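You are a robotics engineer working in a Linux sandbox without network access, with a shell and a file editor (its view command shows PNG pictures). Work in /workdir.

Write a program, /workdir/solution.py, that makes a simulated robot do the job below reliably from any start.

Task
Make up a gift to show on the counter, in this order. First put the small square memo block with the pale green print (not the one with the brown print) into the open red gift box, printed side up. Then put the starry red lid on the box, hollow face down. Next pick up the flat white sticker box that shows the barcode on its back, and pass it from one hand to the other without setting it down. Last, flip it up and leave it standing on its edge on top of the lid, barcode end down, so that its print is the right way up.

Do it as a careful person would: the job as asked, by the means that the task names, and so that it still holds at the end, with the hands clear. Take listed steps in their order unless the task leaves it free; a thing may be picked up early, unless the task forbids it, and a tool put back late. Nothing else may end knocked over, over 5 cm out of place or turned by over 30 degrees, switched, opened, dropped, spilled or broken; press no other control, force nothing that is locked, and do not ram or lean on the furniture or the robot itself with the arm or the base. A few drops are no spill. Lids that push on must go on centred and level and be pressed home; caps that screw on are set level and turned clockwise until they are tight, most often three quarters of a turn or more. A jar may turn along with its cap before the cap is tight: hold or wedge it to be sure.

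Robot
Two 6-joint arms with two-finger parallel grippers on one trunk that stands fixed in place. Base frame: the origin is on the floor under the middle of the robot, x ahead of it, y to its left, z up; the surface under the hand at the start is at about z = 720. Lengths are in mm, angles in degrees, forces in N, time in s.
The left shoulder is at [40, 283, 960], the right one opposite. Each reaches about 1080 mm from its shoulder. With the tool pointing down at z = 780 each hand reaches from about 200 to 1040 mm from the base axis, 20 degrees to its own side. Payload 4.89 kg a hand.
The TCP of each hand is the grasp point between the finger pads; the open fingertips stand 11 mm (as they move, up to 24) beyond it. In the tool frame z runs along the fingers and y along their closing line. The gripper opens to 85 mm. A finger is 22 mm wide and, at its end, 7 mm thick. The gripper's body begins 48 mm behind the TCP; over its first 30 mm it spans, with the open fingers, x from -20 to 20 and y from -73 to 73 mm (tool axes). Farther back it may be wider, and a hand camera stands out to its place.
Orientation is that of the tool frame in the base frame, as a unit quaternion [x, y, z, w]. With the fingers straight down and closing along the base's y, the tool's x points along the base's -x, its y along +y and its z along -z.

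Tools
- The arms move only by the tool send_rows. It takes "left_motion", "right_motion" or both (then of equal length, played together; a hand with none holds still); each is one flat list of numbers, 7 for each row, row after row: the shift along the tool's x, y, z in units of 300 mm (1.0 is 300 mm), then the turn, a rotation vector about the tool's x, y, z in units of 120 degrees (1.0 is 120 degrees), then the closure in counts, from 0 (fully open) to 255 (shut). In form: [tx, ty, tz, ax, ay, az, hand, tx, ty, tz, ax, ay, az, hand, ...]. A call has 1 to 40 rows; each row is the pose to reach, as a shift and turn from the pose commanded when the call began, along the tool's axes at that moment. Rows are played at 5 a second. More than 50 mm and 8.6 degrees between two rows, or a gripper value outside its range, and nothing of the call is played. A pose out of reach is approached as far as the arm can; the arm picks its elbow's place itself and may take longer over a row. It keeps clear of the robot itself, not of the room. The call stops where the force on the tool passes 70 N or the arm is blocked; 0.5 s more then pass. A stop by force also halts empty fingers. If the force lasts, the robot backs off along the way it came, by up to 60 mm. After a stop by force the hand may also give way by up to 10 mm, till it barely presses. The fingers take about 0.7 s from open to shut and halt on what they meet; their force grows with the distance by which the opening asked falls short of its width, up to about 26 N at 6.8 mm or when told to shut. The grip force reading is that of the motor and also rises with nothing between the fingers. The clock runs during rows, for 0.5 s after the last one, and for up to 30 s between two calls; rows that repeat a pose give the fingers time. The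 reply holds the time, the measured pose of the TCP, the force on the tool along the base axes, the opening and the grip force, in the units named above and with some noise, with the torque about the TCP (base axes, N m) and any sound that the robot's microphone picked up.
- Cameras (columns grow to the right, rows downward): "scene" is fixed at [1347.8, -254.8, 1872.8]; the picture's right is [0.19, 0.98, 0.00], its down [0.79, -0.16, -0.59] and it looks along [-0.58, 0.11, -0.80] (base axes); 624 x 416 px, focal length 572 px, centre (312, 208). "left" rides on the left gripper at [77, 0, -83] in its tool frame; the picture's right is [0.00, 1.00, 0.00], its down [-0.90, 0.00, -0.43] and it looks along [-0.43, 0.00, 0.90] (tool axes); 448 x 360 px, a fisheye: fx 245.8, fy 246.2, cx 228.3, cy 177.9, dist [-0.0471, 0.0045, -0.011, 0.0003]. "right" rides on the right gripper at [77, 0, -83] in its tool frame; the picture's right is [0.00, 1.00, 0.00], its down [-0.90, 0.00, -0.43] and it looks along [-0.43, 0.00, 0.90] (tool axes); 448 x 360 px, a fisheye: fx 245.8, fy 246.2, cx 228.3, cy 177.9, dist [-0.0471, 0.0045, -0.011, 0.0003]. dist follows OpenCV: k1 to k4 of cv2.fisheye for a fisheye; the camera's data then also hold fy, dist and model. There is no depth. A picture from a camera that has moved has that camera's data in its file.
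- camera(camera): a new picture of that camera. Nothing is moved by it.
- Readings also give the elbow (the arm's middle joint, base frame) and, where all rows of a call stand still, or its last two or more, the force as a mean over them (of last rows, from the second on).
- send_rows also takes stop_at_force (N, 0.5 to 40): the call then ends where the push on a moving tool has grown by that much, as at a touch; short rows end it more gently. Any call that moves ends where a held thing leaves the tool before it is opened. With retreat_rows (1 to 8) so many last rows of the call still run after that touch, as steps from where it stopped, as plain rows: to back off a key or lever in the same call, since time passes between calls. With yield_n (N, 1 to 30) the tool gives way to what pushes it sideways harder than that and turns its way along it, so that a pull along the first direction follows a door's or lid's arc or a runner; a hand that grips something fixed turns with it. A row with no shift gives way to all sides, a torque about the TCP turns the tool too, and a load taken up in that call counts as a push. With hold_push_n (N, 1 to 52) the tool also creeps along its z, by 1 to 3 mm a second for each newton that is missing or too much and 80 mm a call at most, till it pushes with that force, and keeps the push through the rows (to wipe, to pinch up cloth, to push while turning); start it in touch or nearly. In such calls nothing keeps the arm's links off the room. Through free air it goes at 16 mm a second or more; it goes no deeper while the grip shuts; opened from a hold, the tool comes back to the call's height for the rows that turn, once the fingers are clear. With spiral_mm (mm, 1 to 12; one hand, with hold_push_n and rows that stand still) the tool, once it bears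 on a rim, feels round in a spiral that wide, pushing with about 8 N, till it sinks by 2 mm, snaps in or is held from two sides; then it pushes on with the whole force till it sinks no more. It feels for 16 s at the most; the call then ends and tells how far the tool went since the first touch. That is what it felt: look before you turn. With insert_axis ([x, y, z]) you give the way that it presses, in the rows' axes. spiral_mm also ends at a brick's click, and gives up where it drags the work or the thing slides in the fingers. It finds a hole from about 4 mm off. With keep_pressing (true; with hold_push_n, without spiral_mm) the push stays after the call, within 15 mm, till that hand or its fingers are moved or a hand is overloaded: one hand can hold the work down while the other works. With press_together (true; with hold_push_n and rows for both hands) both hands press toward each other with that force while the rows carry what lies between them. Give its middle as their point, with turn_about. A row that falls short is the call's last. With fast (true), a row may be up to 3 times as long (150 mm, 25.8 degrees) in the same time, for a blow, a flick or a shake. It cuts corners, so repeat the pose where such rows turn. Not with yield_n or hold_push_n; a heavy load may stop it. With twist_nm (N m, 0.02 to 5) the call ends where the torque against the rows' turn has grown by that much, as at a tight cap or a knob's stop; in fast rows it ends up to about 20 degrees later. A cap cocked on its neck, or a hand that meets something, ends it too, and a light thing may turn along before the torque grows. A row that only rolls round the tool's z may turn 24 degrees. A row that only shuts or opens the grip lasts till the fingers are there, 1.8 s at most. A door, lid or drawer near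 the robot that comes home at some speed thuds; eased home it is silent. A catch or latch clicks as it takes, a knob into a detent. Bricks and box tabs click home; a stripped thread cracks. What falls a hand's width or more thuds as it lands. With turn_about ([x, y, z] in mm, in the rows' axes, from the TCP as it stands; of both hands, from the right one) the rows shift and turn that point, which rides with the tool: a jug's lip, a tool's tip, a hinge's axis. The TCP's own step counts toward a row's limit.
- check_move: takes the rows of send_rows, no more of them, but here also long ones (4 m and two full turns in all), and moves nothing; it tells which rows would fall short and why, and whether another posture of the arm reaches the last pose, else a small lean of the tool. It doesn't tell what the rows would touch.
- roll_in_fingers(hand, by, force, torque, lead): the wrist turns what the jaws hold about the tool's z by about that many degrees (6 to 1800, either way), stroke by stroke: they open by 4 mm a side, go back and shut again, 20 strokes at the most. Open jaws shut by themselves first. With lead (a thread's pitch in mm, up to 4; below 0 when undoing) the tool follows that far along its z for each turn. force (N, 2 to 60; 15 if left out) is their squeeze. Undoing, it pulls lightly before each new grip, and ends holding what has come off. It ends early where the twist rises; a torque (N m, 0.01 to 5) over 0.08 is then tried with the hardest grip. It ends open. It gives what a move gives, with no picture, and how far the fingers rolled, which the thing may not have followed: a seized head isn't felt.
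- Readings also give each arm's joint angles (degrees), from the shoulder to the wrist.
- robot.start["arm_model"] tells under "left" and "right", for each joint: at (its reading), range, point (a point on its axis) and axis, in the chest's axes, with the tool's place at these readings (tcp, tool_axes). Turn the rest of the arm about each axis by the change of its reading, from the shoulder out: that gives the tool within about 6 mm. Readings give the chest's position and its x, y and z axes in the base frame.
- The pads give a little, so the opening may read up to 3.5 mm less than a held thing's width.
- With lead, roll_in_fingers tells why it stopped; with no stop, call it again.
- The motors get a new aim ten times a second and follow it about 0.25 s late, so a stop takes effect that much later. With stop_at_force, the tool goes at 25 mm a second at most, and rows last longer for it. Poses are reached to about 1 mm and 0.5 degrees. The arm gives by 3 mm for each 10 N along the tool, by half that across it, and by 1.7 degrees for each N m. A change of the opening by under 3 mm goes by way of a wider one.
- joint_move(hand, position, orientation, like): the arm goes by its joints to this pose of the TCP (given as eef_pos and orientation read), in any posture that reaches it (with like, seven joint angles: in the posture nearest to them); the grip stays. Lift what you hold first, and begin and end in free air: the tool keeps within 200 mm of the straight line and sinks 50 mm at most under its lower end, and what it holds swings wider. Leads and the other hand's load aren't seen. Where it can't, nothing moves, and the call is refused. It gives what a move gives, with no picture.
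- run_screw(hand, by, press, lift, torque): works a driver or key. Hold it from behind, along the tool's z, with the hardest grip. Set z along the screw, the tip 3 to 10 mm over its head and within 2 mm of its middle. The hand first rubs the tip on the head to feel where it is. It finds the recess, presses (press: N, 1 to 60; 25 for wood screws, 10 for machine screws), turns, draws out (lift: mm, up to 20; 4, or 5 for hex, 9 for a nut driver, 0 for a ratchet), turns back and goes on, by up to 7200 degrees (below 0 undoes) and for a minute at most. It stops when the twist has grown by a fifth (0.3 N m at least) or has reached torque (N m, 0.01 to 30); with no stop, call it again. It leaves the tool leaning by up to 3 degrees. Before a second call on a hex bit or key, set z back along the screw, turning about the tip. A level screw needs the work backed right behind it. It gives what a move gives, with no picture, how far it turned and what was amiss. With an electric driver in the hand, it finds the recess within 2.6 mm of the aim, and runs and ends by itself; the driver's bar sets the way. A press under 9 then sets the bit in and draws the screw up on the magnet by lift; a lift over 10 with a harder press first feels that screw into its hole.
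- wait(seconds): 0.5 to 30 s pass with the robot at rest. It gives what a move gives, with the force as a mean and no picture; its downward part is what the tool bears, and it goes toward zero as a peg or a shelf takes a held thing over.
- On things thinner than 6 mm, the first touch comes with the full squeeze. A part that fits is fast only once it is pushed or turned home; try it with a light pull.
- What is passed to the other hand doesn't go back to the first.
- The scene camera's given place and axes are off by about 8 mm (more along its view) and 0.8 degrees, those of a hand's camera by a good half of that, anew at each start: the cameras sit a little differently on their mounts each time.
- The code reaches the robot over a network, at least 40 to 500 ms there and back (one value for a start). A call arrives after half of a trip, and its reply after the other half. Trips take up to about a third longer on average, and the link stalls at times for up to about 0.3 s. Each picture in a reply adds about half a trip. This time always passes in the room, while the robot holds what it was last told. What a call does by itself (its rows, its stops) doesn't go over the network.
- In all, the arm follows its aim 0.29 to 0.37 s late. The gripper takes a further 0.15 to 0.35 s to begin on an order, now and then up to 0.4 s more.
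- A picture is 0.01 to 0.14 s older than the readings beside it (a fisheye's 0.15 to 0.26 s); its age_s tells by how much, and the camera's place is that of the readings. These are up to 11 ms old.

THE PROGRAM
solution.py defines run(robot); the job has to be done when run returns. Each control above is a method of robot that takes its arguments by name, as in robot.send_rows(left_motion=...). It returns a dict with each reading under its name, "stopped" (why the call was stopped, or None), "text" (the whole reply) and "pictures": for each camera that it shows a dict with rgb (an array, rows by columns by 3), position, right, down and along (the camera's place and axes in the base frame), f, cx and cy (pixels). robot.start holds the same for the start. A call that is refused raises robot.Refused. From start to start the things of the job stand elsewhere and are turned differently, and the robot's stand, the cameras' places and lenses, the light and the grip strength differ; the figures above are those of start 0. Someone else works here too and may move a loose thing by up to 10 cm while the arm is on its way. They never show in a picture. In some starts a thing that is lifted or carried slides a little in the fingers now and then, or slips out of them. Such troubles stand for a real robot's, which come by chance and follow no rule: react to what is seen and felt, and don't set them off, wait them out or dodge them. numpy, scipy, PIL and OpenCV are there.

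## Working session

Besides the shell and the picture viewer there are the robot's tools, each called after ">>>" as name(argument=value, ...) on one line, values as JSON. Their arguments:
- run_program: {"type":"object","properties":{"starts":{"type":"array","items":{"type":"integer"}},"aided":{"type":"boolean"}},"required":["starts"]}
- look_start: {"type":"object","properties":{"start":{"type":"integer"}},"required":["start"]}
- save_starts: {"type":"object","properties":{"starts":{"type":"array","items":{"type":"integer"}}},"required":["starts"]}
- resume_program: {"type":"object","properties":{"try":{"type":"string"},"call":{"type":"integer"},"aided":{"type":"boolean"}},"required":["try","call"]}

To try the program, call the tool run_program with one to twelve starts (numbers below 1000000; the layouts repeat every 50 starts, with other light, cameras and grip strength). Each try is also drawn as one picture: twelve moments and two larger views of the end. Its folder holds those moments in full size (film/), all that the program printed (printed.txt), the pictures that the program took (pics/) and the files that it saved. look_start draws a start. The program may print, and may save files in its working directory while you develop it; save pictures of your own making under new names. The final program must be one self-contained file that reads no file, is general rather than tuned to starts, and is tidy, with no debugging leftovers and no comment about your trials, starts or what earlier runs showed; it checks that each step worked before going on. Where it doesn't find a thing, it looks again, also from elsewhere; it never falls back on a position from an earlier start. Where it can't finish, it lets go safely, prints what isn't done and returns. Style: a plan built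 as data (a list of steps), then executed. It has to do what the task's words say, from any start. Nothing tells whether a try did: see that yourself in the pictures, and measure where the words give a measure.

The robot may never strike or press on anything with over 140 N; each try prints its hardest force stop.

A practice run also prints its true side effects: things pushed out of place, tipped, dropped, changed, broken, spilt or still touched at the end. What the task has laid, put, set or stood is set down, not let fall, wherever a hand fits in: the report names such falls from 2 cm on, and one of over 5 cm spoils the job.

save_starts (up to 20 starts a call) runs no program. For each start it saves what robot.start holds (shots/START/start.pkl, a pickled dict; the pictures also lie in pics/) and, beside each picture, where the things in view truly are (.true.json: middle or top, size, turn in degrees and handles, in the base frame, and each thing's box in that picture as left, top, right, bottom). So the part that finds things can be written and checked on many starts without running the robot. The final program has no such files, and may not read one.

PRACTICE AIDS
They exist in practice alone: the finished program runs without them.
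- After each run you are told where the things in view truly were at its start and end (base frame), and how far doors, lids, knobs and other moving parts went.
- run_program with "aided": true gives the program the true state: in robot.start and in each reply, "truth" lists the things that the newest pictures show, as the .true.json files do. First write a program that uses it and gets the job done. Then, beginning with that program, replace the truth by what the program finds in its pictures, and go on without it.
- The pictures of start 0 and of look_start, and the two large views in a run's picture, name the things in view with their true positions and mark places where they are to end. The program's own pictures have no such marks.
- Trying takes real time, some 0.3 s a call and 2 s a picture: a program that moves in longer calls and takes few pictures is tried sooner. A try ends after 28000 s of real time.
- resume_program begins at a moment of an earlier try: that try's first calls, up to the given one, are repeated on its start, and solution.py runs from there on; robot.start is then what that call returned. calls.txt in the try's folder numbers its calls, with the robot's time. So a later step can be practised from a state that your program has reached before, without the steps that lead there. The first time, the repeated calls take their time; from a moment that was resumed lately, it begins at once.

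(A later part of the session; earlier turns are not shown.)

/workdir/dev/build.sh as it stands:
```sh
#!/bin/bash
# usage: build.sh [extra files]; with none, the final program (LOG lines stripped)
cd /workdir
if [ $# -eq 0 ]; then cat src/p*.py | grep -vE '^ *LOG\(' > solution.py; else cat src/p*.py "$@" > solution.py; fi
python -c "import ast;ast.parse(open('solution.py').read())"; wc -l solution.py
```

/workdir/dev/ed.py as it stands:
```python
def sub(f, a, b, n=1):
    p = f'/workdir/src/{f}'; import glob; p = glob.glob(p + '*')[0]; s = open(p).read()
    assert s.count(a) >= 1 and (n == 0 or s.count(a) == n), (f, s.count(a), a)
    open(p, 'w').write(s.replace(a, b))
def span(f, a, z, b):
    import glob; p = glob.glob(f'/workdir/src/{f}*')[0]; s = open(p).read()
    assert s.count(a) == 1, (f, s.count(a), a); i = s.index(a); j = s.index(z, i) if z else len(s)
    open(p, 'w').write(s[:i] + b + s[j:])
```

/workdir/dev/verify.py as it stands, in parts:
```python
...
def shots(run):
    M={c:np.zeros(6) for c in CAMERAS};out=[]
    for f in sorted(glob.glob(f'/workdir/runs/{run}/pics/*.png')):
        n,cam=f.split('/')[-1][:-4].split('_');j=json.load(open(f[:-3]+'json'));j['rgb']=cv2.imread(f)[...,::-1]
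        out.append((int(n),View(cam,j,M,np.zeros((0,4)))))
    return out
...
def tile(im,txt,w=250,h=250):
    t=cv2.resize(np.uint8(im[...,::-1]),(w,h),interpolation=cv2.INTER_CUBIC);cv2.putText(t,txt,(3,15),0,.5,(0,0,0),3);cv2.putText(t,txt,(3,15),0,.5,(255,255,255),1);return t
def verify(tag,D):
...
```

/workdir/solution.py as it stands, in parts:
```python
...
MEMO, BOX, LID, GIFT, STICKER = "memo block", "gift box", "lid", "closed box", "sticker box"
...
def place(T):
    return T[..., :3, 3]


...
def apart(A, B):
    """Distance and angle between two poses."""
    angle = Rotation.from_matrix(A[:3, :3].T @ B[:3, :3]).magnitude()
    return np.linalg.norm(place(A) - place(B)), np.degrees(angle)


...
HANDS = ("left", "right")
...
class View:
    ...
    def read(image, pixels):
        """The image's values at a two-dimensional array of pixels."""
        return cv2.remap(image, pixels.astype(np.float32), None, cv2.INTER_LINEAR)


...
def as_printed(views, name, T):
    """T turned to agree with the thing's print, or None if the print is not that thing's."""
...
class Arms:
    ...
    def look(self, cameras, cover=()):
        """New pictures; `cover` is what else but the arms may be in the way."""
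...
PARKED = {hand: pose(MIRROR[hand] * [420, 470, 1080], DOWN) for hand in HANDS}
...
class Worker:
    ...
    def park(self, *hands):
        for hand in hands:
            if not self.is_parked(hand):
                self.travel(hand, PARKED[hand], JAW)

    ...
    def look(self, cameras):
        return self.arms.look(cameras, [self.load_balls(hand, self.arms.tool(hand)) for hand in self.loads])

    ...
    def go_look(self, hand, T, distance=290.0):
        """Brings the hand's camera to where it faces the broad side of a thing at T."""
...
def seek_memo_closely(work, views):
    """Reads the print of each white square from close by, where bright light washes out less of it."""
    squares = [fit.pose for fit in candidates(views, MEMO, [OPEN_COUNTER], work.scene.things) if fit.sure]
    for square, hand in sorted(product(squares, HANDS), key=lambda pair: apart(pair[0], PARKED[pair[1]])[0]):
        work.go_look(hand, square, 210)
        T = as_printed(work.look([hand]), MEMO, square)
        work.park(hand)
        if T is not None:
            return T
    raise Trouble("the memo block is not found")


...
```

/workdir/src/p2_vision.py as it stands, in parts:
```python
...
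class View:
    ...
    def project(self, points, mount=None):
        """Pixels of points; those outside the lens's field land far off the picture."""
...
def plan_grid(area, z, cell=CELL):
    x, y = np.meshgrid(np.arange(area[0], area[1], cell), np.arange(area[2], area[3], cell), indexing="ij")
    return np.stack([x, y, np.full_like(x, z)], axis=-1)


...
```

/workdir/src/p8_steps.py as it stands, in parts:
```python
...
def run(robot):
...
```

View /workdir/dev/c44.png

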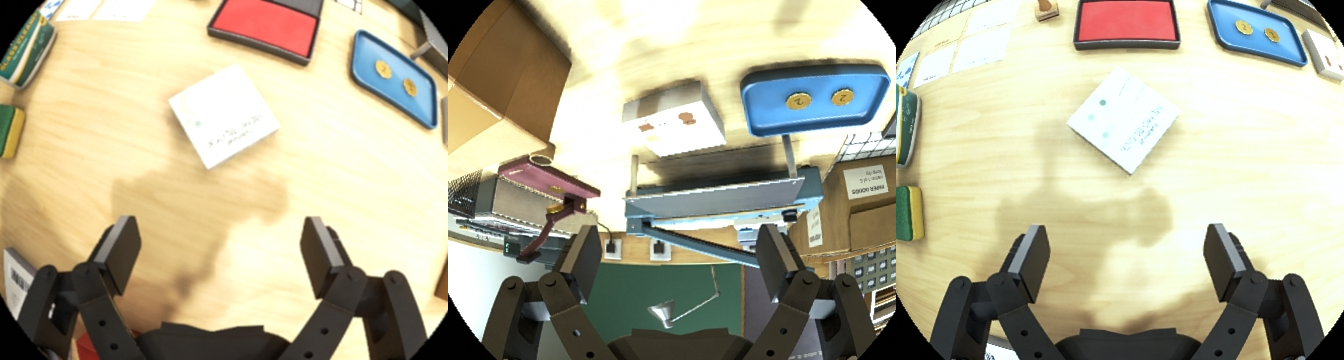

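```bash
cd /workdir; export OMP_NUM_THREADS=1 OPENBLAS_NUM_THREADS=1; python - <<'EOF'
exec(open('/workdir/dev/ed.py').read())
sub('p8','''    for square, hand in sorted(product(squares, HANDS), key=lambda pair: apart(pair[0], PARKED[pair[1]])[0]):
        work.go_look(hand, square, 210)
        T = as_printed(work.look([hand]), MEMO, square)
        work.park(hand)
        if T is not None:
            return T
''','''    for square in sorted(squares, key=lambda T: place(T)[0]):
        for hand in sorted(HANDS, key=lambda hand: apart(square, PARKED[hand])[0]):
            work.go_look(hand, square, 210)
            T = as_printed(work.look([hand]), MEMO, square)
            work.park(hand)
            if T is not None:
                return T
''')
EOF
dev/build.sh; grep -nE "LOG|\berr\(|truth|open\(|pickle" solution.py; awk 'length>120' solution.py | head; python -m pyflakes solution.py 2>&1 | head; diff dev/final_029.py solution.py; cp solution.py dev/final_032.py; cat dev/verify.py; ls runs | sed 's/.*start//' | sort -n | uniq | tr '\n' ' '
```

```text
2278 solution.py
python3.13: No module named pyflakes
569c569
< def rough_places(views, name, bed, count=5):
---
> def rough_places(views, name, bed, count):
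678c678
<     greenish = g < 0.96 and r - g < 0.07 * (1.01 - g)
---
>     greenish = g < 0.98 and r - g < 0.07 * (1.01 - g)
1017a1018,1025
> def candidates(views, name, beds, others):
>     """Fits of the thing where something of its size and colour stands out on the beds, the best first."""
>     guesses = [guess for bed in beds for guess in rough_places(views, name, bed, max(5, 12 // len(beds)))]
>     guesses = [T for _, T in sorted(guesses, key=lambda pair: -pair[0]) if is_vacant(name, T, others)]
>     fits = [fit_thing(views, name, T, freedom(T)) for T in guesses[:5 + len(beds) // 2]]
>     return sorted(fits, key=lambda fit: -fit.support)
> 
> 
1020,1021d1027
<     guesses = sorted((guess for bed in beds for guess in rough_places(views, name, bed)), key=lambda pair: -pair[0])
<     guesses = [T for _, T in guesses if is_vacant(name, T, others)][:5 + len(beds) // 2]
1023c1029
<     for fit in sorted((fit_thing(views, name, T, freedom(T)) for T in guesses), key=lambda fit: -fit.support):
---
>     for fit in candidates(views, name, beds, others):
1033c1039
<     """Finds the things, and calibrates the hands' cameras on them."""
---
>     """Finds the things, the memo block only if its print is legible, and calibrates the hands' cameras on them."""
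1040c1046
<             elif strict:
---
>             elif strict and name != MEMO:
1718a1725,1737
> def seek_memo_closely(work, views):
>     """Reads the print of each white square from close by, where bright light washes out less of it."""
>     squares = [fit.pose for fit in candidates(views, MEMO, [OPEN_COUNTER], work.scene.things) if fit.sure]
>     for square in sorted(squares, key=lambda T: place(T)[0]):
>         for hand in sorted(HANDS, key=lambda hand: apart(square, PARKED[hand])[0]):
>             work.go_look(hand, square, 210)
>             T = as_printed(work.look([hand]), MEMO, square)
>             work.park(hand)
>             if T is not None:
>                 return T
>     raise Trouble("the memo block is not found")
> 
> 
1720a1740,1741
>     if work.scene:
>         work.park(*HANDS)
1722a1744,1746
>     if MEMO not in things:
>         work.scene = Scene(things, edge, Clutter(views, things, edge))
>         things[MEMO] = seek_memo_closely(work, views)
1732c1756
<     return work.scene is not None
---
>     return work.scene is not None and MEMO in work.scene.things
exec(open('/workdir/dev/off.py').read())
def shots(run):
    M={c:np.zeros(6) for c in CAMERAS};out=[]
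    for f in sorted(glob.glob(f'/workdir/runs/{run}/pics/*.png')):
        n,cam=f.split('/')[-1][:-4].split('_');j=json.load(open(f[:-3]+'json'));j['rgb']=cv2.imread(f)[...,::-1]
        out.append((int(n),View(cam,j,M,np.zeros((0,4)))))
    return out
def aim(v,p):
    r=np.array(p)-place(v.frame());return np.linalg.norm(r),unit(r)@v.frame()[:3,2]
def tile(im,txt,w=250,h=250):
    t=cv2.resize(np.uint8(im[...,::-1]),(w,h),interpolation=cv2.INTER_CUBIC);cv2.putText(t,txt,(3,15),0,.5,(0,0,0),3);cv2.putText(t,txt,(3,15),0,.5,(255,255,255),1);return t
def verify(tag,D):
    A,B,C,E=[],[],[],[]
    for s,(box,st,yaw) in D.items():
        S=shots(f'{tag}_start{s}');nums={n for n,v in S}
        sc=[n for n,v in S if v.camera=='scene']
        c=[(n,v) for i,(n,v) in enumerate(S[:-1]) if v.camera!='scene' and S[i+1][1].camera!='scene' and 240<aim(v,[*box,750])[0]<300 and aim(v,[*box,750])[1]>.95]
        n,v=c[0];g=plan_grid((box[0]-60,box[0]+60,box[1]-60,box[1]+60),746.,.5);A.append(tile(v.read(v.rgb,v.project(g)),f'{s} #{n}'))
        n,v=max([(n,v) for n,v in S[-3:] if v.camera!='scene'],key=lambda t:aim(t[1],[*st,856])[1]-aim(t[1],[*st,856])[0]/2000)
        u=turn(Z,yaw)@X;u=u*np.sign(np.cross(np.array([*st,856])-place(v.frame()),Z)@u)
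        a,b=np.meshgrid(np.arange(-100,100,.8),np.arange(95,-105,-.8));g=np.array([*st,856])+a[...,None]*u+b[...,None]*Z
        B.append(tile(v.read(v.rgb,v.project(g)),f'{s} #{n}'))
        sv=[(n,v) for n,v in S if v.camera=='scene']
        # the pictures of the free hand at the meeting and at the lid
        lp=[(n,v) for n,v in S[:-3] if v.camera=='left'][-1];rp=[(n,v) for n,v in S[:-3] if v.camera=='right'][-1]
        for L,(n,v) in zip((C,E),sorted([lp,rp],key=lambda t:t[0])):
            k,w=min(sv,key=lambda t:abs(t[0]-n-1));p=w.project(np.array([[(st[0]+650)/2,st[1]/2,900.]]))[0]
            L.append(tile(cv2.getRectSubPix(np.uint8(w.rgb),(290,290),tuple(map(float,p))),f'{s} #{k}'))
    for name,(P,Q) in (('a',(A,B)),('b',(C,E))):
        T=[]
        for i in range(0,len(P),5):
            for L in (P,Q): T+=L[i:i+5]+[P[0]*0]*(5-len(L[i:i+5]))
        cv2.imwrite(f'/workdir/dev/check_{tag}{name}.png',np.vstack([np.hstack(T[i:i+5]) for i in range(0,len(T),5)]))
0 1 2 3 4 5 6 7 8 9 10 11 12 13 14 15 16 17 18 19 20 21 22 23 24 25 26 27 28 29 30 31 32 33 34 35 36 37 38 39 40 41 42 43 44 45 46 47 48 49 50 51 52 53 54 55 56 57 58 59 60 61 62 63 64 65 66 67 68 69 70 71 72 73 74 75 76 77 78 79 100 101 102 103 104 105 106 108 109 110 111 112 113 114 115 116 117 118 119 120 121 122 123 152 156 160 163 164 
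```

>>> run_program(starts=[80,81,84,87,88,89,93,94,95,96])

```text
start 80: the program ran to its end; ended at 368 s after 235 calls; force stops 0; side effects: none; picture: runs/032_start80/film.png
truly, at the start (base frame, mm): memo block middle [979.0, -72.0, 731.0], turned -33.0 degrees; red gift box top [707.0, -47.0, 721.0], turned -116.0 degrees; gift box lid middle [768.0, -273.0, 730.0], turned -135.0 degrees; red gift box middle [707.0, -47.0, 750.0], turned -116.0 degrees; winter sticker box middle [691.0, 230.0, 729.0], turned -90.0 degrees; shopping basket right handle middle [781.0, 503.0, 954.0], turned to 90.0 degrees (shut 90.0, open -12.0); spray bottle trigger middle [978.0, 375.0, 945.0], turned to -0.0 degrees (shut 0.0, open 20.0); sponge middle [905.0, 370.0, 736.0]; spray bottle middle [1015.0, 375.0, 855.0], turned 0.0 degrees; shopping basket middle [780.0, 665.0, 835.0], turned -90.0 degrees
truly, at the end (base frame, mm): gift box lid middle [706.0, -47.0, 772.0], turned -115.0 degrees; red gift box middle [707.0, -47.0, 750.0], turned -116.0 degrees; winter sticker box middle [706.0, -45.0, 856.0], turned 65.0 degrees; shopping basket right handle middle [781.0, 503.0, 954.0], turned to 90.0 degrees (shut 90.0, open -12.0)
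truly, parts that move: shopping basket right handle turns from 90 (shut) to -12 (open) degrees: 90 at the start, 90 to 90 on the way, 90 at the end; spray bottle trigger turns from 0 (shut) to 20 (open) degrees: -0 at the start, -0 to -0 on the way, -0 at the end; shopping basket left handle turns from 90 (shut) to -12 (open) degrees: 90 at the start, 90 to 90 on the way, 90 at the end; sealer time dial turns from -60 (shut) to 60 (open) degrees: -60 at the start, -60 to -60 on the way, -60 at the end; sealer arm turns from -18 (shut) to 0 (open) degrees: -18 at the start, -18 to -18 on the way, -18 at the end
put the memo block into the gift box: a hand met something on its way
The gift is made up.

start 81: the program ran to its end; ended at 390 s after 235 calls; force stops 0; side effects: none; picture: runs/032_start81/film.png
truly, at the start (base frame, mm): memo block middle [940.0, 135.0, 731.0], turned -120.0 degrees; red gift box top [754.0, 46.0, 721.0], turned 36.0 degrees; gift box lid middle [741.0, -193.0, 730.0], turned 85.0 degrees; red gift box middle [754.0, 46.0, 750.0], turned 36.0 degrees; winter sticker box middle [641.0, 280.0, 729.0], turned -90.0 degrees; shopping basket right handle middle [731.0, 553.0, 954.0], turned to 90.0 degrees (shut 90.0, open -12.0); spray bottle trigger middle [928.0, 425.0, 945.0], turned to -0.0 degrees (shut 0.0, open 20.0); sponge middle [855.0, 420.0, 736.0]; spray bottle middle [965.0, 425.0, 855.0], turned 0.0 degrees; shopping basket middle [730.0, 715.0, 835.0], turned -90.0 degrees
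truly, at the end (base frame, mm): gift box lid middle [752.0, 48.0, 772.0], turned 36.0 degrees; red gift box middle [753.0, 49.0, 750.0], turned 36.0 degrees; winter sticker box middle [752.0, 50.0, 856.0], turned 36.0 degrees; shopping basket right handle middle [731.0, 553.0, 954.0], turned to 90.0 degrees (shut 90.0, open -12.0)
truly, parts that move: shopping basket right handle turns from 90 (shut) to -12 (open) degrees: 90 at the start, 90 to 90 on the way, 90 at the end; spray bottle trigger turns from 0 (shut) to 20 (open) degrees: -0 at the start, -0 to -0 on the way, -0 at the end; shopping basket left handle turns from 90 (shut) to -12 (open) degrees: 90 at the start, 90 to 90 on the way, 90 at the end
put the memo block into the gift box: the left hand missed the memo block
The gift is made up.

start 84: the program ran to its end; ended at 601 s after 295 calls; force stops 0; side effects: none; picture: runs/032_start84/film.png
truly, at the start (base frame, mm): memo block middle [923.0, 71.0, 731.0], turned -77.0 degrees; red gift box top [660.0, 74.0, 721.0], turned -174.0 degrees; gift box lid middle [715.0, -167.0, 730.0], turned 166.0 degrees; red gift box middle [660.0, 74.0, 750.0], turned -174.0 degrees; winter sticker box middle [641.0, 280.0, 729.0], turned -90.0 degrees; shopping basket right handle middle [731.0, 553.0, 954.0], turned to 90.0 degrees (shut 90.0, open -12.0); spray bottle trigger middle [928.0, 425.0, 945.0], turned to -0.0 degrees (shut 0.0, open 20.0); sponge middle [855.0, 420.0, 736.0]; parcel middle [910.0, -320.0, 755.0], turned -93.0 degrees; spray bottle middle [965.0, 425.0, 855.0], turned 0.0 degrees; shopping basket middle [730.0, 715.0, 835.0], turned -90.0 degrees; marker pen middle [882.0, -475.0, 729.0],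 turned -15.0 degrees; memo block middle [1078.0, -180.0, 731.0], turned -86.0 degrees
truly, at the end (base frame, mm): gift box lid middle [660.0, 35.0, 772.0], turned 166.0 degrees; red gift box middle [660.0, 34.0, 750.0], turned 166.0 degrees; winter sticker box middle [658.0, 37.0, 856.0], turned -14.0 degrees; shopping basket right handle middle [731.0, 553.0, 954.0], turned to 90.0 degrees (shut 90.0, open -12.0)
truly, parts that move: shopping basket right handle turns from 90 (shut) to -12 (open) degrees: 90 at the start, 90 to 90 on the way, 90 at the end; spray bottle trigger turns from 0 (shut) to 20 (open) degrees: -0 at the start, -0 to -0 on the way, -0 at the end; shopping basket left handle turns from 90 (shut) to -12 (open) degrees: 90 at the start, 90 to 90 on the way, 90 at the end
put the lid on the gift box: a hand met something on its way
The gift is made up.

start 87: the program ran to its end; ended at 502 s after 277 calls; force stops 0; side effects: none; picture: runs/032_start87/film.png
truly, at the start (base frame, mm): memo block middle [891.0, 70.0, 731.0], turned 180.0 degrees; red gift box top [677.0, 40.0, 721.0], turned 88.0 degrees; gift box lid middle [592.0, -347.0, 730.0], turned -46.0 degrees; red gift box middle [677.0, 40.0, 750.0], turned 88.0 degrees; winter sticker box middle [591.0, 230.0, 729.0], turned -90.0 degrees; shopping basket right handle middle [681.0, 503.0, 954.0], turned to 90.0 degrees (shut 90.0, open -12.0); spray bottle trigger middle [878.0, 375.0, 945.0], turned to -0.0 degrees (shut 0.0, open 20.0); sponge middle [805.0, 370.0, 736.0]; parcel middle [860.0, -370.0, 755.0], turned -93.0 degrees; spray bottle middle [915.0, 375.0, 855.0], turned 0.0 degrees
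truly, at the end (base frame, mm): gift box lid middle [638.0, 42.0, 772.0], turned 69.0 degrees; red gift box middle [639.0, 41.0, 750.0], turned 69.0 degrees; winter sticker box middle [640.0, 43.0, 856.0], turned -112.0 degrees; shopping basket right handle middle [681.0, 503.0, 954.0], turned to 90.0 degrees (shut 90.0, open -12.0); shopping basket middle [680.0, 665.0, 835.0], turned -90.0 degrees
truly, parts that move: shopping basket right handle turns from 90 (shut) to -12 (open) degrees: 90 at the start, 90 to 90 on the way, 90 at the end; spray bottle trigger turns from 0 (shut) to 20 (open) degrees: -0 at the start, -0 to -0 on the way, -0 at the end; shopping basket left handle turns from 90 (shut) to -12 (open) degrees: 90 at the start, 90 to 90 on the way, 90 at the end
put the lid on the gift box: a hand met something on its way
The gift is made up.

start 88: the program ran to its end; ended at 498 s after 244 calls; force stops 0; side effects: none; picture: runs/032_start88/film.png
truly, at the start (base frame, mm): memo block middle [842.0, -196.0, 731.0], turned 64.0 degrees; red gift box top [732.0, -50.0, 721.0], turned -15.0 degrees; gift box lid middle [751.0, -397.0, 730.0], turned 92.0 degrees; red gift box middle [732.0, -50.0, 750.0], turned -15.0 degrees; winter sticker box middle [641.0, 230.0, 729.0], turned -90.0 degrees; spray bottle trigger middle [928.0, 375.0, 945.0], turned to -0.0 degrees (shut 0.0, open 20.0); shopping basket right handle middle [731.0, 503.0, 954.0], turned to 90.0 degrees (shut 90.0, open -12.0); sponge middle [855.0, 370.0, 736.0]; spray bottle middle [965.0, 375.0, 855.0], turned 0.0 degrees; parcel middle [910.0, -370.0, 755.0], turned -93.0 degrees; marker pen middle [882.0, -525.0, 729.0], turned -15.0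 degrees
truly, at the end (base frame, mm): gift box lid middle [702.0, -23.0, 772.0], turned 145.0 degrees; red gift box middle [704.0, -23.0, 750.0], turned -35.0 degrees; winter sticker box middle [704.0, -23.0, 856.0], turned -35.0 degrees; shopping basket right handle middle [731.0, 503.0, 954.0], turned to 90.0 degrees (shut 90.0, open -12.0); shopping basket middle [730.0, 665.0, 835.0], turned -90.0 degrees
truly, parts that move: spray bottle trigger turns from 0 (shut) to 20 (open) degrees: -0 at the start, -0 to -0 on the way, -0 at the end; shopping basket right handle turns from 90 (shut) to -12 (open) degrees: 90 at the start, 90 to 90 on the way, 90 at the end; shopping basket left handle turns from 90 (shut) to -12 (open) degrees: 90 at the start, 90 to 90 on the way, 90 at the end; sealer arm turns from -18 (shut) to 0 (open) degrees: -18 at the start, -18 to -18 on the way, -18 at the end; embossing lever turns from -30 (shut) to 0 (open) degrees: -30 at the start, -30 to -30 on the way, -30 at the end
The gift is made up.

start 89: the program ran to its end; ended at 413 s after 250 calls; force stops 0; side effects: none; picture: runs/032_start89/film.png
truly, at the start (base frame, mm): memo block middle [783.0, -25.0, 731.0], turned 171.0 degrees; red gift box top [774.0, 128.0, 721.0], turned -5.0 degrees; gift box lid middle [625.0, -323.0, 730.0], turned -101.0 degrees; red gift box middle [774.0, 128.0, 750.0], turned -5.0 degrees; winter sticker box middle [591.0, 230.0, 729.0], turned -90.0 degrees; shopping basket right handle middle [681.0, 503.0, 954.0], turned to 90.0 degrees (shut 90.0, open -12.0); spray bottle trigger middle [878.0, 375.0, 945.0], turned to -0.0 degrees (shut 0.0, open 20.0); sponge middle [805.0, 370.0, 736.0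]; spray bottle middle [915.0, 375.0, 855.0], turned 0.0 degrees; shopping basket middle [680.0, 665.0, 835.0], turned -90.0 degrees; parcel middle [860.0, -370.0, 755.0], turned -93.0 degrees
truly, at the end (base frame, mm): red gift box top [775.0, 166.0, 721.0], turned -25.0 degrees; gift box lid middle [774.0, 166.0, 772.0], turned -24.0 degrees; red gift box middle [775.0, 166.0, 750.0], turned -25.0 degrees; winter sticker box middle [773.0, 166.0, 856.0], turned -10.0 degrees; shopping basket right handle middle [681.0, 503.0, 954.0], turned to 90.0 degrees (shut 90.0, open -12.0); shopping basket middle [680.0, 665.0, 835.0], turned -90.0 degrees
truly, parts that move: shopping basket right handle turns from 90 (shut) to -12 (open) degrees: 90 at the start, 90 to 90 on the way, 90 at the end; spray bottle trigger turns from 0 (shut) to 20 (open) degrees: -0 at the start, -0 to -0 on the way, -0 at the end; shopping basket left handle turns from 90 (shut) to -12 (open) degrees: 90 at the start, 90 to 90 on the way, 90 at the end
The gift is made up.

start 93: the program ran to its end; ended at 447 s after 249 calls; force stops 0; side effects: none; picture: runs/032_start93/film.png
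truly, at the start (base frame, mm): memo block middle [893.0, -174.0, 731.0], turned 113.0 degrees; red gift box top [705.0, 18.0, 721.0], turned -118.0 degrees; gift box lid middle [686.0, -342.0, 730.0], turned 51.0 degrees; red gift box middle [705.0, 18.0, 750.0], turned -118.0 degrees; winter sticker box middle [641.0, 230.0, 729.0], turned -90.0 degrees; parcel middle [910.0, -370.0, 755.0], turned -93.0 degrees; marker pen middle [882.0, -525.0, 729.0], turned -15.0 degrees; shopping basket right handle middle [731.0, 503.0, 954.0], turned to 90.0 degrees (shut 90.0, open -12.0); pen pot middle [1000.0, -528.0, 769.0], turned -90.0 degrees
truly, at the end (base frame, mm): gift box lid middle [705.0, 16.0, 772.0], turned 62.0 degrees; red gift box middle [706.0, 18.0, 750.0], turned -118.0 degrees; winter sticker box middle [706.0, 17.0, 856.0], turned -119.0 degrees; shopping basket right handle middle [731.0, 503.0, 954.0], turned to 90.0 degrees (shut 90.0, open -12.0); shopping basket middle [730.0, 665.0, 835.0], turned -90.0 degrees
truly, parts that move: shopping basket right handle turns from 90 (shut) to -12 (open) degrees: 90 at the start, 90 to 90 on the way, 90 at the end; spray bottle trigger turns from 0 (shut) to 20 (open) degrees: -0 at the start, -0 to -0 on the way, -0 at the end; shopping basket left handle turns from 90 (shut) to -12 (open) degrees: 90 at the start, 90 to 90 on the way, 90 at the end
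pick up the sticker box: the sticker box is not where it was
The gift is made up.

start 94: the program ran to its end; ended at 374 s after 227 calls; force stops 0; side effects: none; picture: runs/032_start94/film.png
truly, at the start (base frame, mm): memo block middle [999.0, 74.0, 731.0], turned 141.0 degrees; red gift box top [696.0, 63.0, 721.0], turned 10.0 degrees; gift box lid middle [685.0, -431.0, 730.0], turned -82.0 degrees; red gift box middle [696.0, 63.0, 750.0], turned 10.0 degrees; winter sticker box middle [691.0, 230.0, 729.0], turned -90.0 degrees; shopping basket right handle middle [781.0, 503.0, 954.0], turned to 90.0 degrees (shut 90.0, open -12.0)
truly, at the end (base frame, mm): gift box lid middle [696.0, 63.0, 772.0], turned -170.0 degrees; red gift box middle [697.0, 63.0, 750.0], turned 10.0 degrees; winter sticker box middle [696.0, 66.0, 856.0], turned 10.0 degrees; shopping basket right handle middle [781.0, 503.0, 954.0], turned to 90.0 degrees (shut 90.0, open -12.0)
truly, parts that move: shopping basket right handle turns from 90 (shut) to -12 (open) degrees: 90 at the start, 90 to 90 on the way, 90 at the end; spray bottle trigger turns from 0 (shut) to 20 (open) degrees: -0 at the start, -0 to -0 on the way, -0 at the end; shopping basket left handle turns from 90 (shut) to -12 (open) degrees: 90 at the start, 90 to 90 on the way, 90 at the end
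The gift is made up.

start 95: the program ran to its end; ended at 387 s after 221 calls; force stops 0; side effects: none; picture: runs/032_start95/film.png
truly, at the start (base frame, mm): memo block middle [829.0, -95.0, 731.0], turned 131.0 degrees; red gift box top [649.0, 31.0, 721.0], turned 147.0 degrees; gift box lid middle [649.0, -382.0, 730.0], turned -9.0 degrees; red gift box middle [649.0, 31.0, 750.0], turned 147.0 degrees; winter sticker box middle [641.0, 280.0, 729.0], turned -90.0 degrees; shopping basket right handle middle [731.0, 553.0, 954.0], turned to 90.0 degrees (shut 90.0, open -12.0); spray bottle trigger middle [928.0, 425.0, 945.0], turned to -0.0 degrees (shut 0.0, open 20.0); parcel middle [910.0, -320.0, 755.0], turned -93.0 degrees; sponge middle [855.0, 420.0, 736.0]
truly, at the end (base frame, mm): gift box lid middle [649.0, 30.0, 772.0], turned -34.0 degrees; red gift box middle [649.0, 31.0, 750.0], turned 146.0 degrees; winter sticker box middle [650.0, 33.0, 856.0], turned -34.0 degrees; shopping basket right handle middle [731.0, 553.0, 954.0], turned to 90.0 degrees (shut 90.0, open -12.0)
truly, parts that move: shopping basket right handle turns from 90 (shut) to -12 (open) degrees: 90 at the start, 90 to 90 on the way, 90 at the end; spray bottle trigger turns from 0 (shut) to 20 (open) degrees: -0 at the start, -0 to -0 on the way, -0 at the end; shopping basket left handle turns from 90 (shut) to -12 (open) degrees: 90 at the start, 90 to 90 on the way, 90 at the end
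The gift is made up.

start 96: the program ran to its end; ended at 562 s after 301 calls; force stops 0; side effects: none; picture: runs/032_start96/film.png
truly, at the start (base frame, mm): memo block middle [692.0, -165.0, 731.0], turned -55.0 degrees; red gift box top [911.0, -40.0, 721.0], turned 7.0 degrees; gift box lid middle [622.0, -436.0, 730.0], turned -83.0 degrees; red gift box middle [911.0, -40.0, 750.0], turned 7.0 degrees; winter sticker box middle [641.0, 230.0, 729.0], turned -90.0 degrees; shopping basket right handle middle [731.0, 503.0, 954.0], turned to 90.0 degrees (shut 90.0, open -12.0); sponge middle [855.0, 370.0, 736.0]; parcel middle [910.0, -370.0, 755.0], turned -93.0 degrees; spray bottle middle [965.0, 375.0, 855.0], turned 0.0 degrees; marker pen middle [882.0, -525.0, 729.0], turned -15.0 degrees
truly, at the end (base frame, mm): gift box lid middle [882.0, -13.0, 772.0], turned 7.0 degrees; red gift box middle [884.0, -13.0, 750.0], turned 7.0 degrees; winter sticker box middle [881.0, -12.0, 856.0], turned 8.0 degrees; shopping basket right handle middle [731.0, 503.0, 954.0], turned to 90.0 degrees (shut 90.0, open -12.0); shopping basket middle [730.0, 665.0, 835.0], turned -90.0 degrees
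truly, parts that move: shopping basket right handle turns from 90 (shut) to -12 (open) degrees: 90 at the start, 90 to 90 on the way, 90 at the end; spray bottle trigger turns from 0 (shut) to 20 (open) degrees: -0 at the start, -0 to -0 on the way, -0 at the end; shopping basket left handle turns from 90 (shut) to -12 (open) degrees: 90 at the start, 90 to 90 on the way, 90 at the end; sealer arm turns from -18 (shut) to 0 (open) degrees: -18 at the start, -18 to -18 on the way, -18 at the end; sealer time dial turns from -60 (shut) to 60 (open) degrees: -60 at the start, -60 to -60 on the way, -60 at the end
The gift is made up.
```

```bash
cd /workdir; export OMP_NUM_THREADS=1 OPENBLAS_NUM_THREADS=1
python - <<'EOF'
exec(open('/workdir/dev/verify.py').read())
verify('032',{80:((707,-47),(706,-45),65),81:((754,46),(752,50),36),84:((660,74),(658,37),-14),87:((677,40),(640,43),-112),88:((732,-50),(704,-23),-35),89:((774,128),(773,166),-10),93:((705,18),(706,17),-119),94:((696,63),(696,66),10),95:((649,31),(650,33),-34),96:((911,-40),(881,-12),8)})
EOF
ls runs/032_start84; head -c 1500 runs/032_start84/calls.txt; for s in 80 84 87; do echo; echo == $s; grep -n -i "stop" runs/032_start$s/calls.txt | cut -c1-260; done
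```

```text
calls.txt
film
film.png
pics
printed.txt
solution.py
1 2.1 s send_rows
2 4.5 s send_rows
3 6.0 s wait
4 6.4 s camera
5 7.2 s camera
6 7.8 s camera
7 11.4 s send_rows
8 12.9 s wait
9 13.6 s camera
10 14.2 s camera
11 14.9 s camera
12 18.2 s send_rows
13 19.7 s wait
14 20.2 s camera
15 21.0 s camera
16 21.7 s camera
17 25.6 s send_rows
18 27.2 s wait
19 27.7 s camera
20 28.4 s camera
21 29.1 s camera
22 35.0 s send_rows
23 36.5 s wait
24 36.9 s camera
25 37.6 s camera
26 38.4 s camera
27 42.4 s send_rows
28 43.9 s wait
29 44.4 s camera
30 45.1 s camera
31 45.8 s camera
32 51.8 s send_rows
33 53.2 s wait
34 53.8 s camera
35 64.8 s check_move
36 70.0 s send_rows
37 71.6 s wait
38 72.1 s camera
39 72.8 s camera
40 75.3 s send_rows
41 78.2 s send_rows
42 80.1 s send_rows
43 81.6 s send_rows
44 84.2 s send_rows
45 84.8 s check_move
46 88.0 s send_rows
47 90.6 s send_rows
48 92.1 s wait
49 92.5 s camera
50 93.4 s camera
51 95.6 s send_rows
52 100.1 s send_rows
53 102.7 s send_rows
54 104.5 s send_rows
55 107.6 s send_rows
56 108.2 s check_move
57 110.6 s send_rows
58 112.1 s wait
59 112.5 s camera
60 113.5 s check_move
61 115.2 s send_rows
62 116.7 s wait
63 117.2 s camera
64 118.0 s check_move
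65 122.4 s send_rows
66 123.0 s check_move
67 128.2 s send_rows
68 129.7 s wait
69 130.1 s camera
70 130.9 s check_move
71 136.2 s send_rows
72 137.6 s check_move
73 142.2 s send_rows
74 142.8 s check_move
75 148.0 s send_rows
76 149.5 s wait
77 150.0 s camera
78 150.7 s camera
79 151.4 s camera
80 153.9 s send_rows
81 156.1 s send_rows
82 158.1
== 80

== 84

== 87
```

View /workdir/dev/check_032a.png

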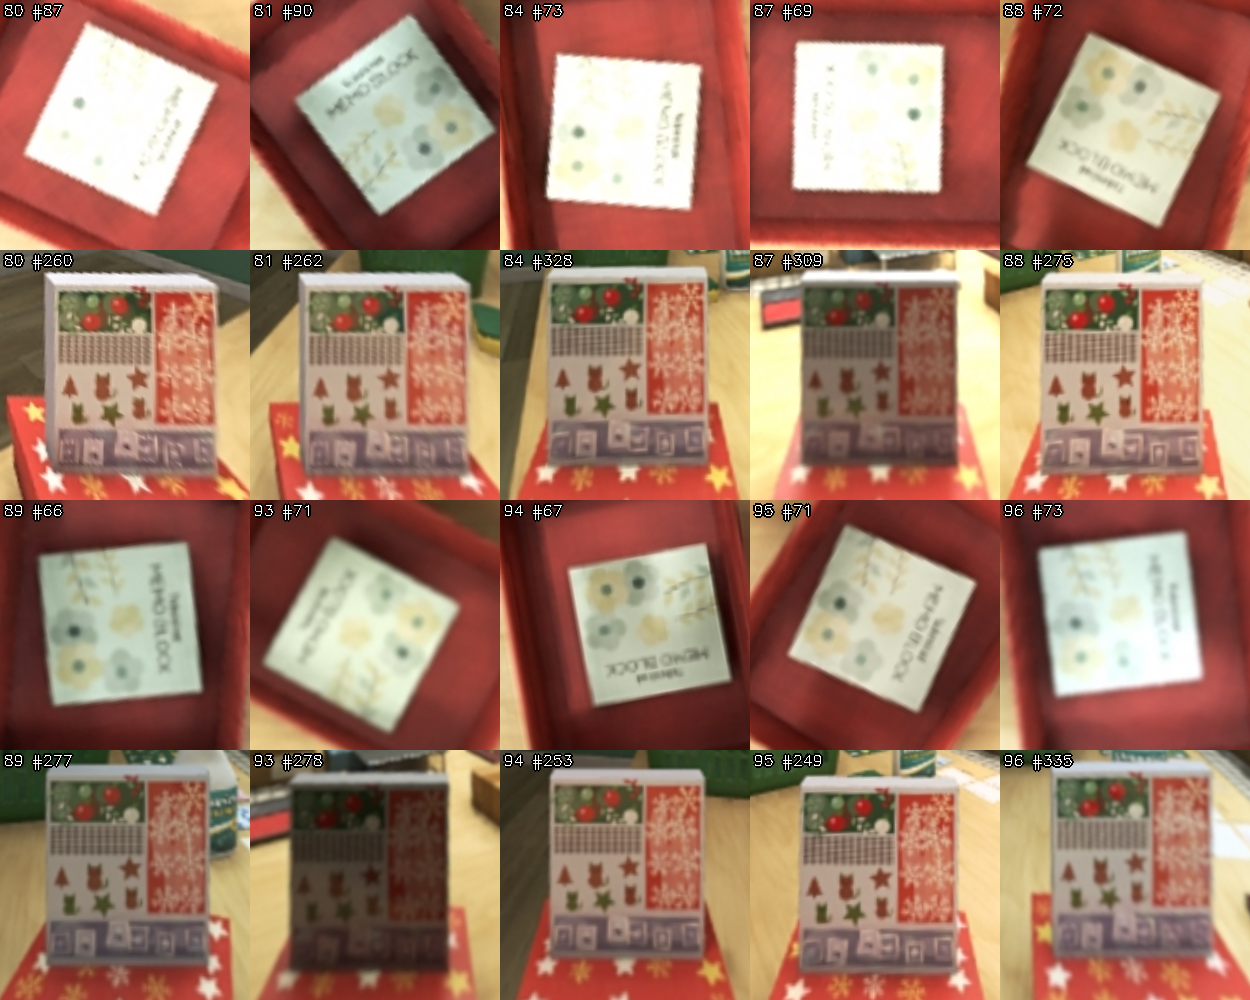

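View /workdir/dev/check_032b.png

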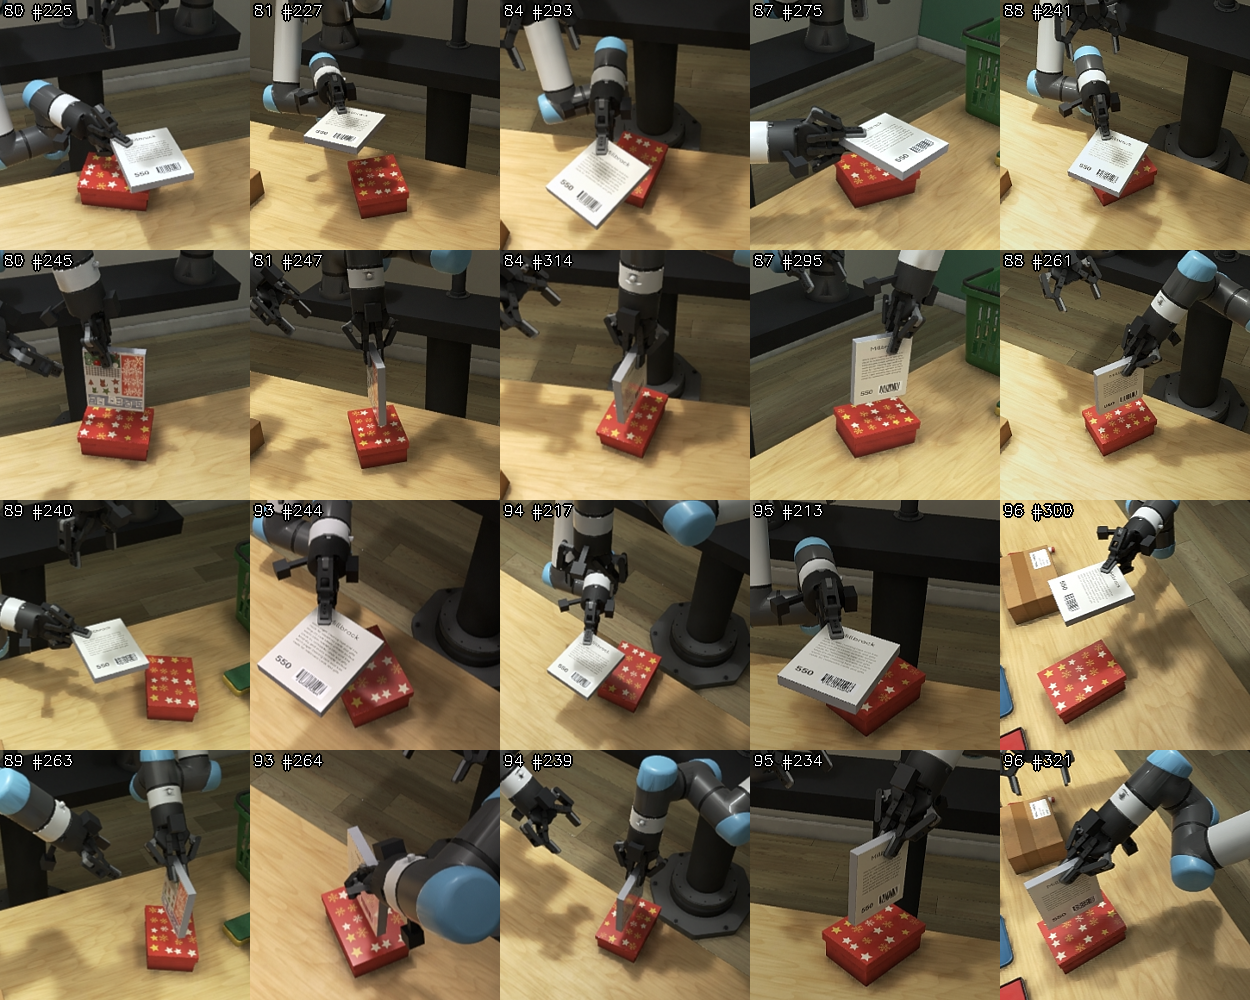

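```bash
cd /workdir; export OMP_NUM_THREADS=1 OPENBLAS_NUM_THREADS=1; cat dev/off.py | head -30; cat > dev/track.py <<'EOF'
exec(open('/workdir/dev/verify.py').read())
def strip(run,area,z,lo,hi,name,cell=2.0):
    S=[(n,v) for n,v in shots(run) if v.camera=='scene' and lo<=n<=hi]
    g=plan_grid(area,z,cell);T=[]
    for n,v in S:
        im=v.read(v.rgb,v.project(g));T.append(tile(im,f'{run[9:]} #{n}',im.shape[1],im.shape[0]))
    k=5
    T+=[T[0]*0]*(-len(T)%k)
    cv2.imwrite(f'/workdir/dev/{name}.png',np.vstack([np.hstack(T[i:i+k]) for i in range(0,len(T),k)]))
EOF
python - <<'EOF'
exec(open('/workdir/dev/track.py').read())
strip('032_start84',(500,950,-400,200),740.,40,200,'t84')
strip('032_start87',(450,900,-500,150),740.,40,200,'t87',2.17)
import cv2
a,b=cv2.imread('/workdir/dev/t84.png'),cv2.imread('/workdir/dev/t87.png');w=min(a.shape[1],b.shape[1])
cv2.imwrite('/workdir/dev/t8487.png',np.vstack([a[:,:w],b[:,:w]]))
EOF
```

```text
import sys,time,pickle,glob,json,re
exec(''.join(open(f).read() for f in sorted(glob.glob('/workdir/src/p*.py'))))
def lying(name,x,y,yaw): return pose([x,y,COUNTER+SIZE[name][2]/2],turn(Z,yaw))
TN={MEMO:'memo block',BOX:'red gift box',LID:'gift box lid',STICKER:'winter sticker box'}
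def truth_of(s):
    txt=open('/workdir/dev/tab.txt').read();blk=re.split(r'\n(?=\d+ cam)',txt)[s%50];out={}
    for n,t in TN.items():
        m=re.search(r'  '+t+r' \[(.*?)\] \[.*?\] (\S+)',blk);c=eval('['+m[1]+']');out[n]=lying(n,c[0],c[1],float(m[2])+(90 if n==STICKER else 0))
    return out
def views_of(path):
    D=pickle.load(open(path,'rb'));mounts={c:np.zeros(6) for c in CAMERAS};V=[]
    for cam,lens,clear in D['raw']:
        v=View(cam,lens,mounts,np.zeros((0,4)));v.clear=np.float32(clear);V.append(v)
    return V
def err(n,T,t): return np.round([*(place(T)-place(t))[:2],wrapped(heading(T)-heading(t),{MEMO:90,STICKER:360}.get(n,180))],1).tolist()
def draw(S,extra=()):
    C=S.clutter;h=((C.field<0)*(np.arange(C.field.shape[2])+1)).max(-1)
    im=cv2.applyColorMap((np.sqrt(h/43)*255).astype(np.uint8),cv2.COLORMAP_JET);im[h==0]=255;im=cv2.resize(im,None,fx=2.5,fy=2.5,interpolation=0)
    def rect(T,size,col):
        p=carried(T,np.array([[1,1,0],[1,-1,0],[-1,-1,0],[-1,1,0]])*np.array(size)/2);cv2.polylines(im,[np.int32(((p[:,:2]-C.origin[:2])/7+.5)*2.5)[:,::-1].copy()],True,col,1)
    for n,T in S.things.items(): rect(T,SIZE[n],(0,0,0))
    o=np.round((place(S.things[STICKER])[:2]-[641,230])/50)*50
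    for c,sz,y in (((910,-370),(200,140,0),-93),((965,375),(111,58,0),0),((730,665),(430,300,0),90),((855,370),(60,90,0),0)): rect(pose([*(o+c),0],turn(Z,y)),sz,(255,0,255))
    for T,sz,col in extra: rect(T,sz,col)
    return im
def sheet(tiles,cols=4):
    tiles=list(tiles)
    while len(tiles)%cols: tiles.append(tiles[0]*0)
    cv2.imwrite('/workdir/dev/v.png',np.vstack([np.hstack(tiles[i:i+cols]) for i in range(0,len(tiles),cols)]))
def scene_of(s):
```

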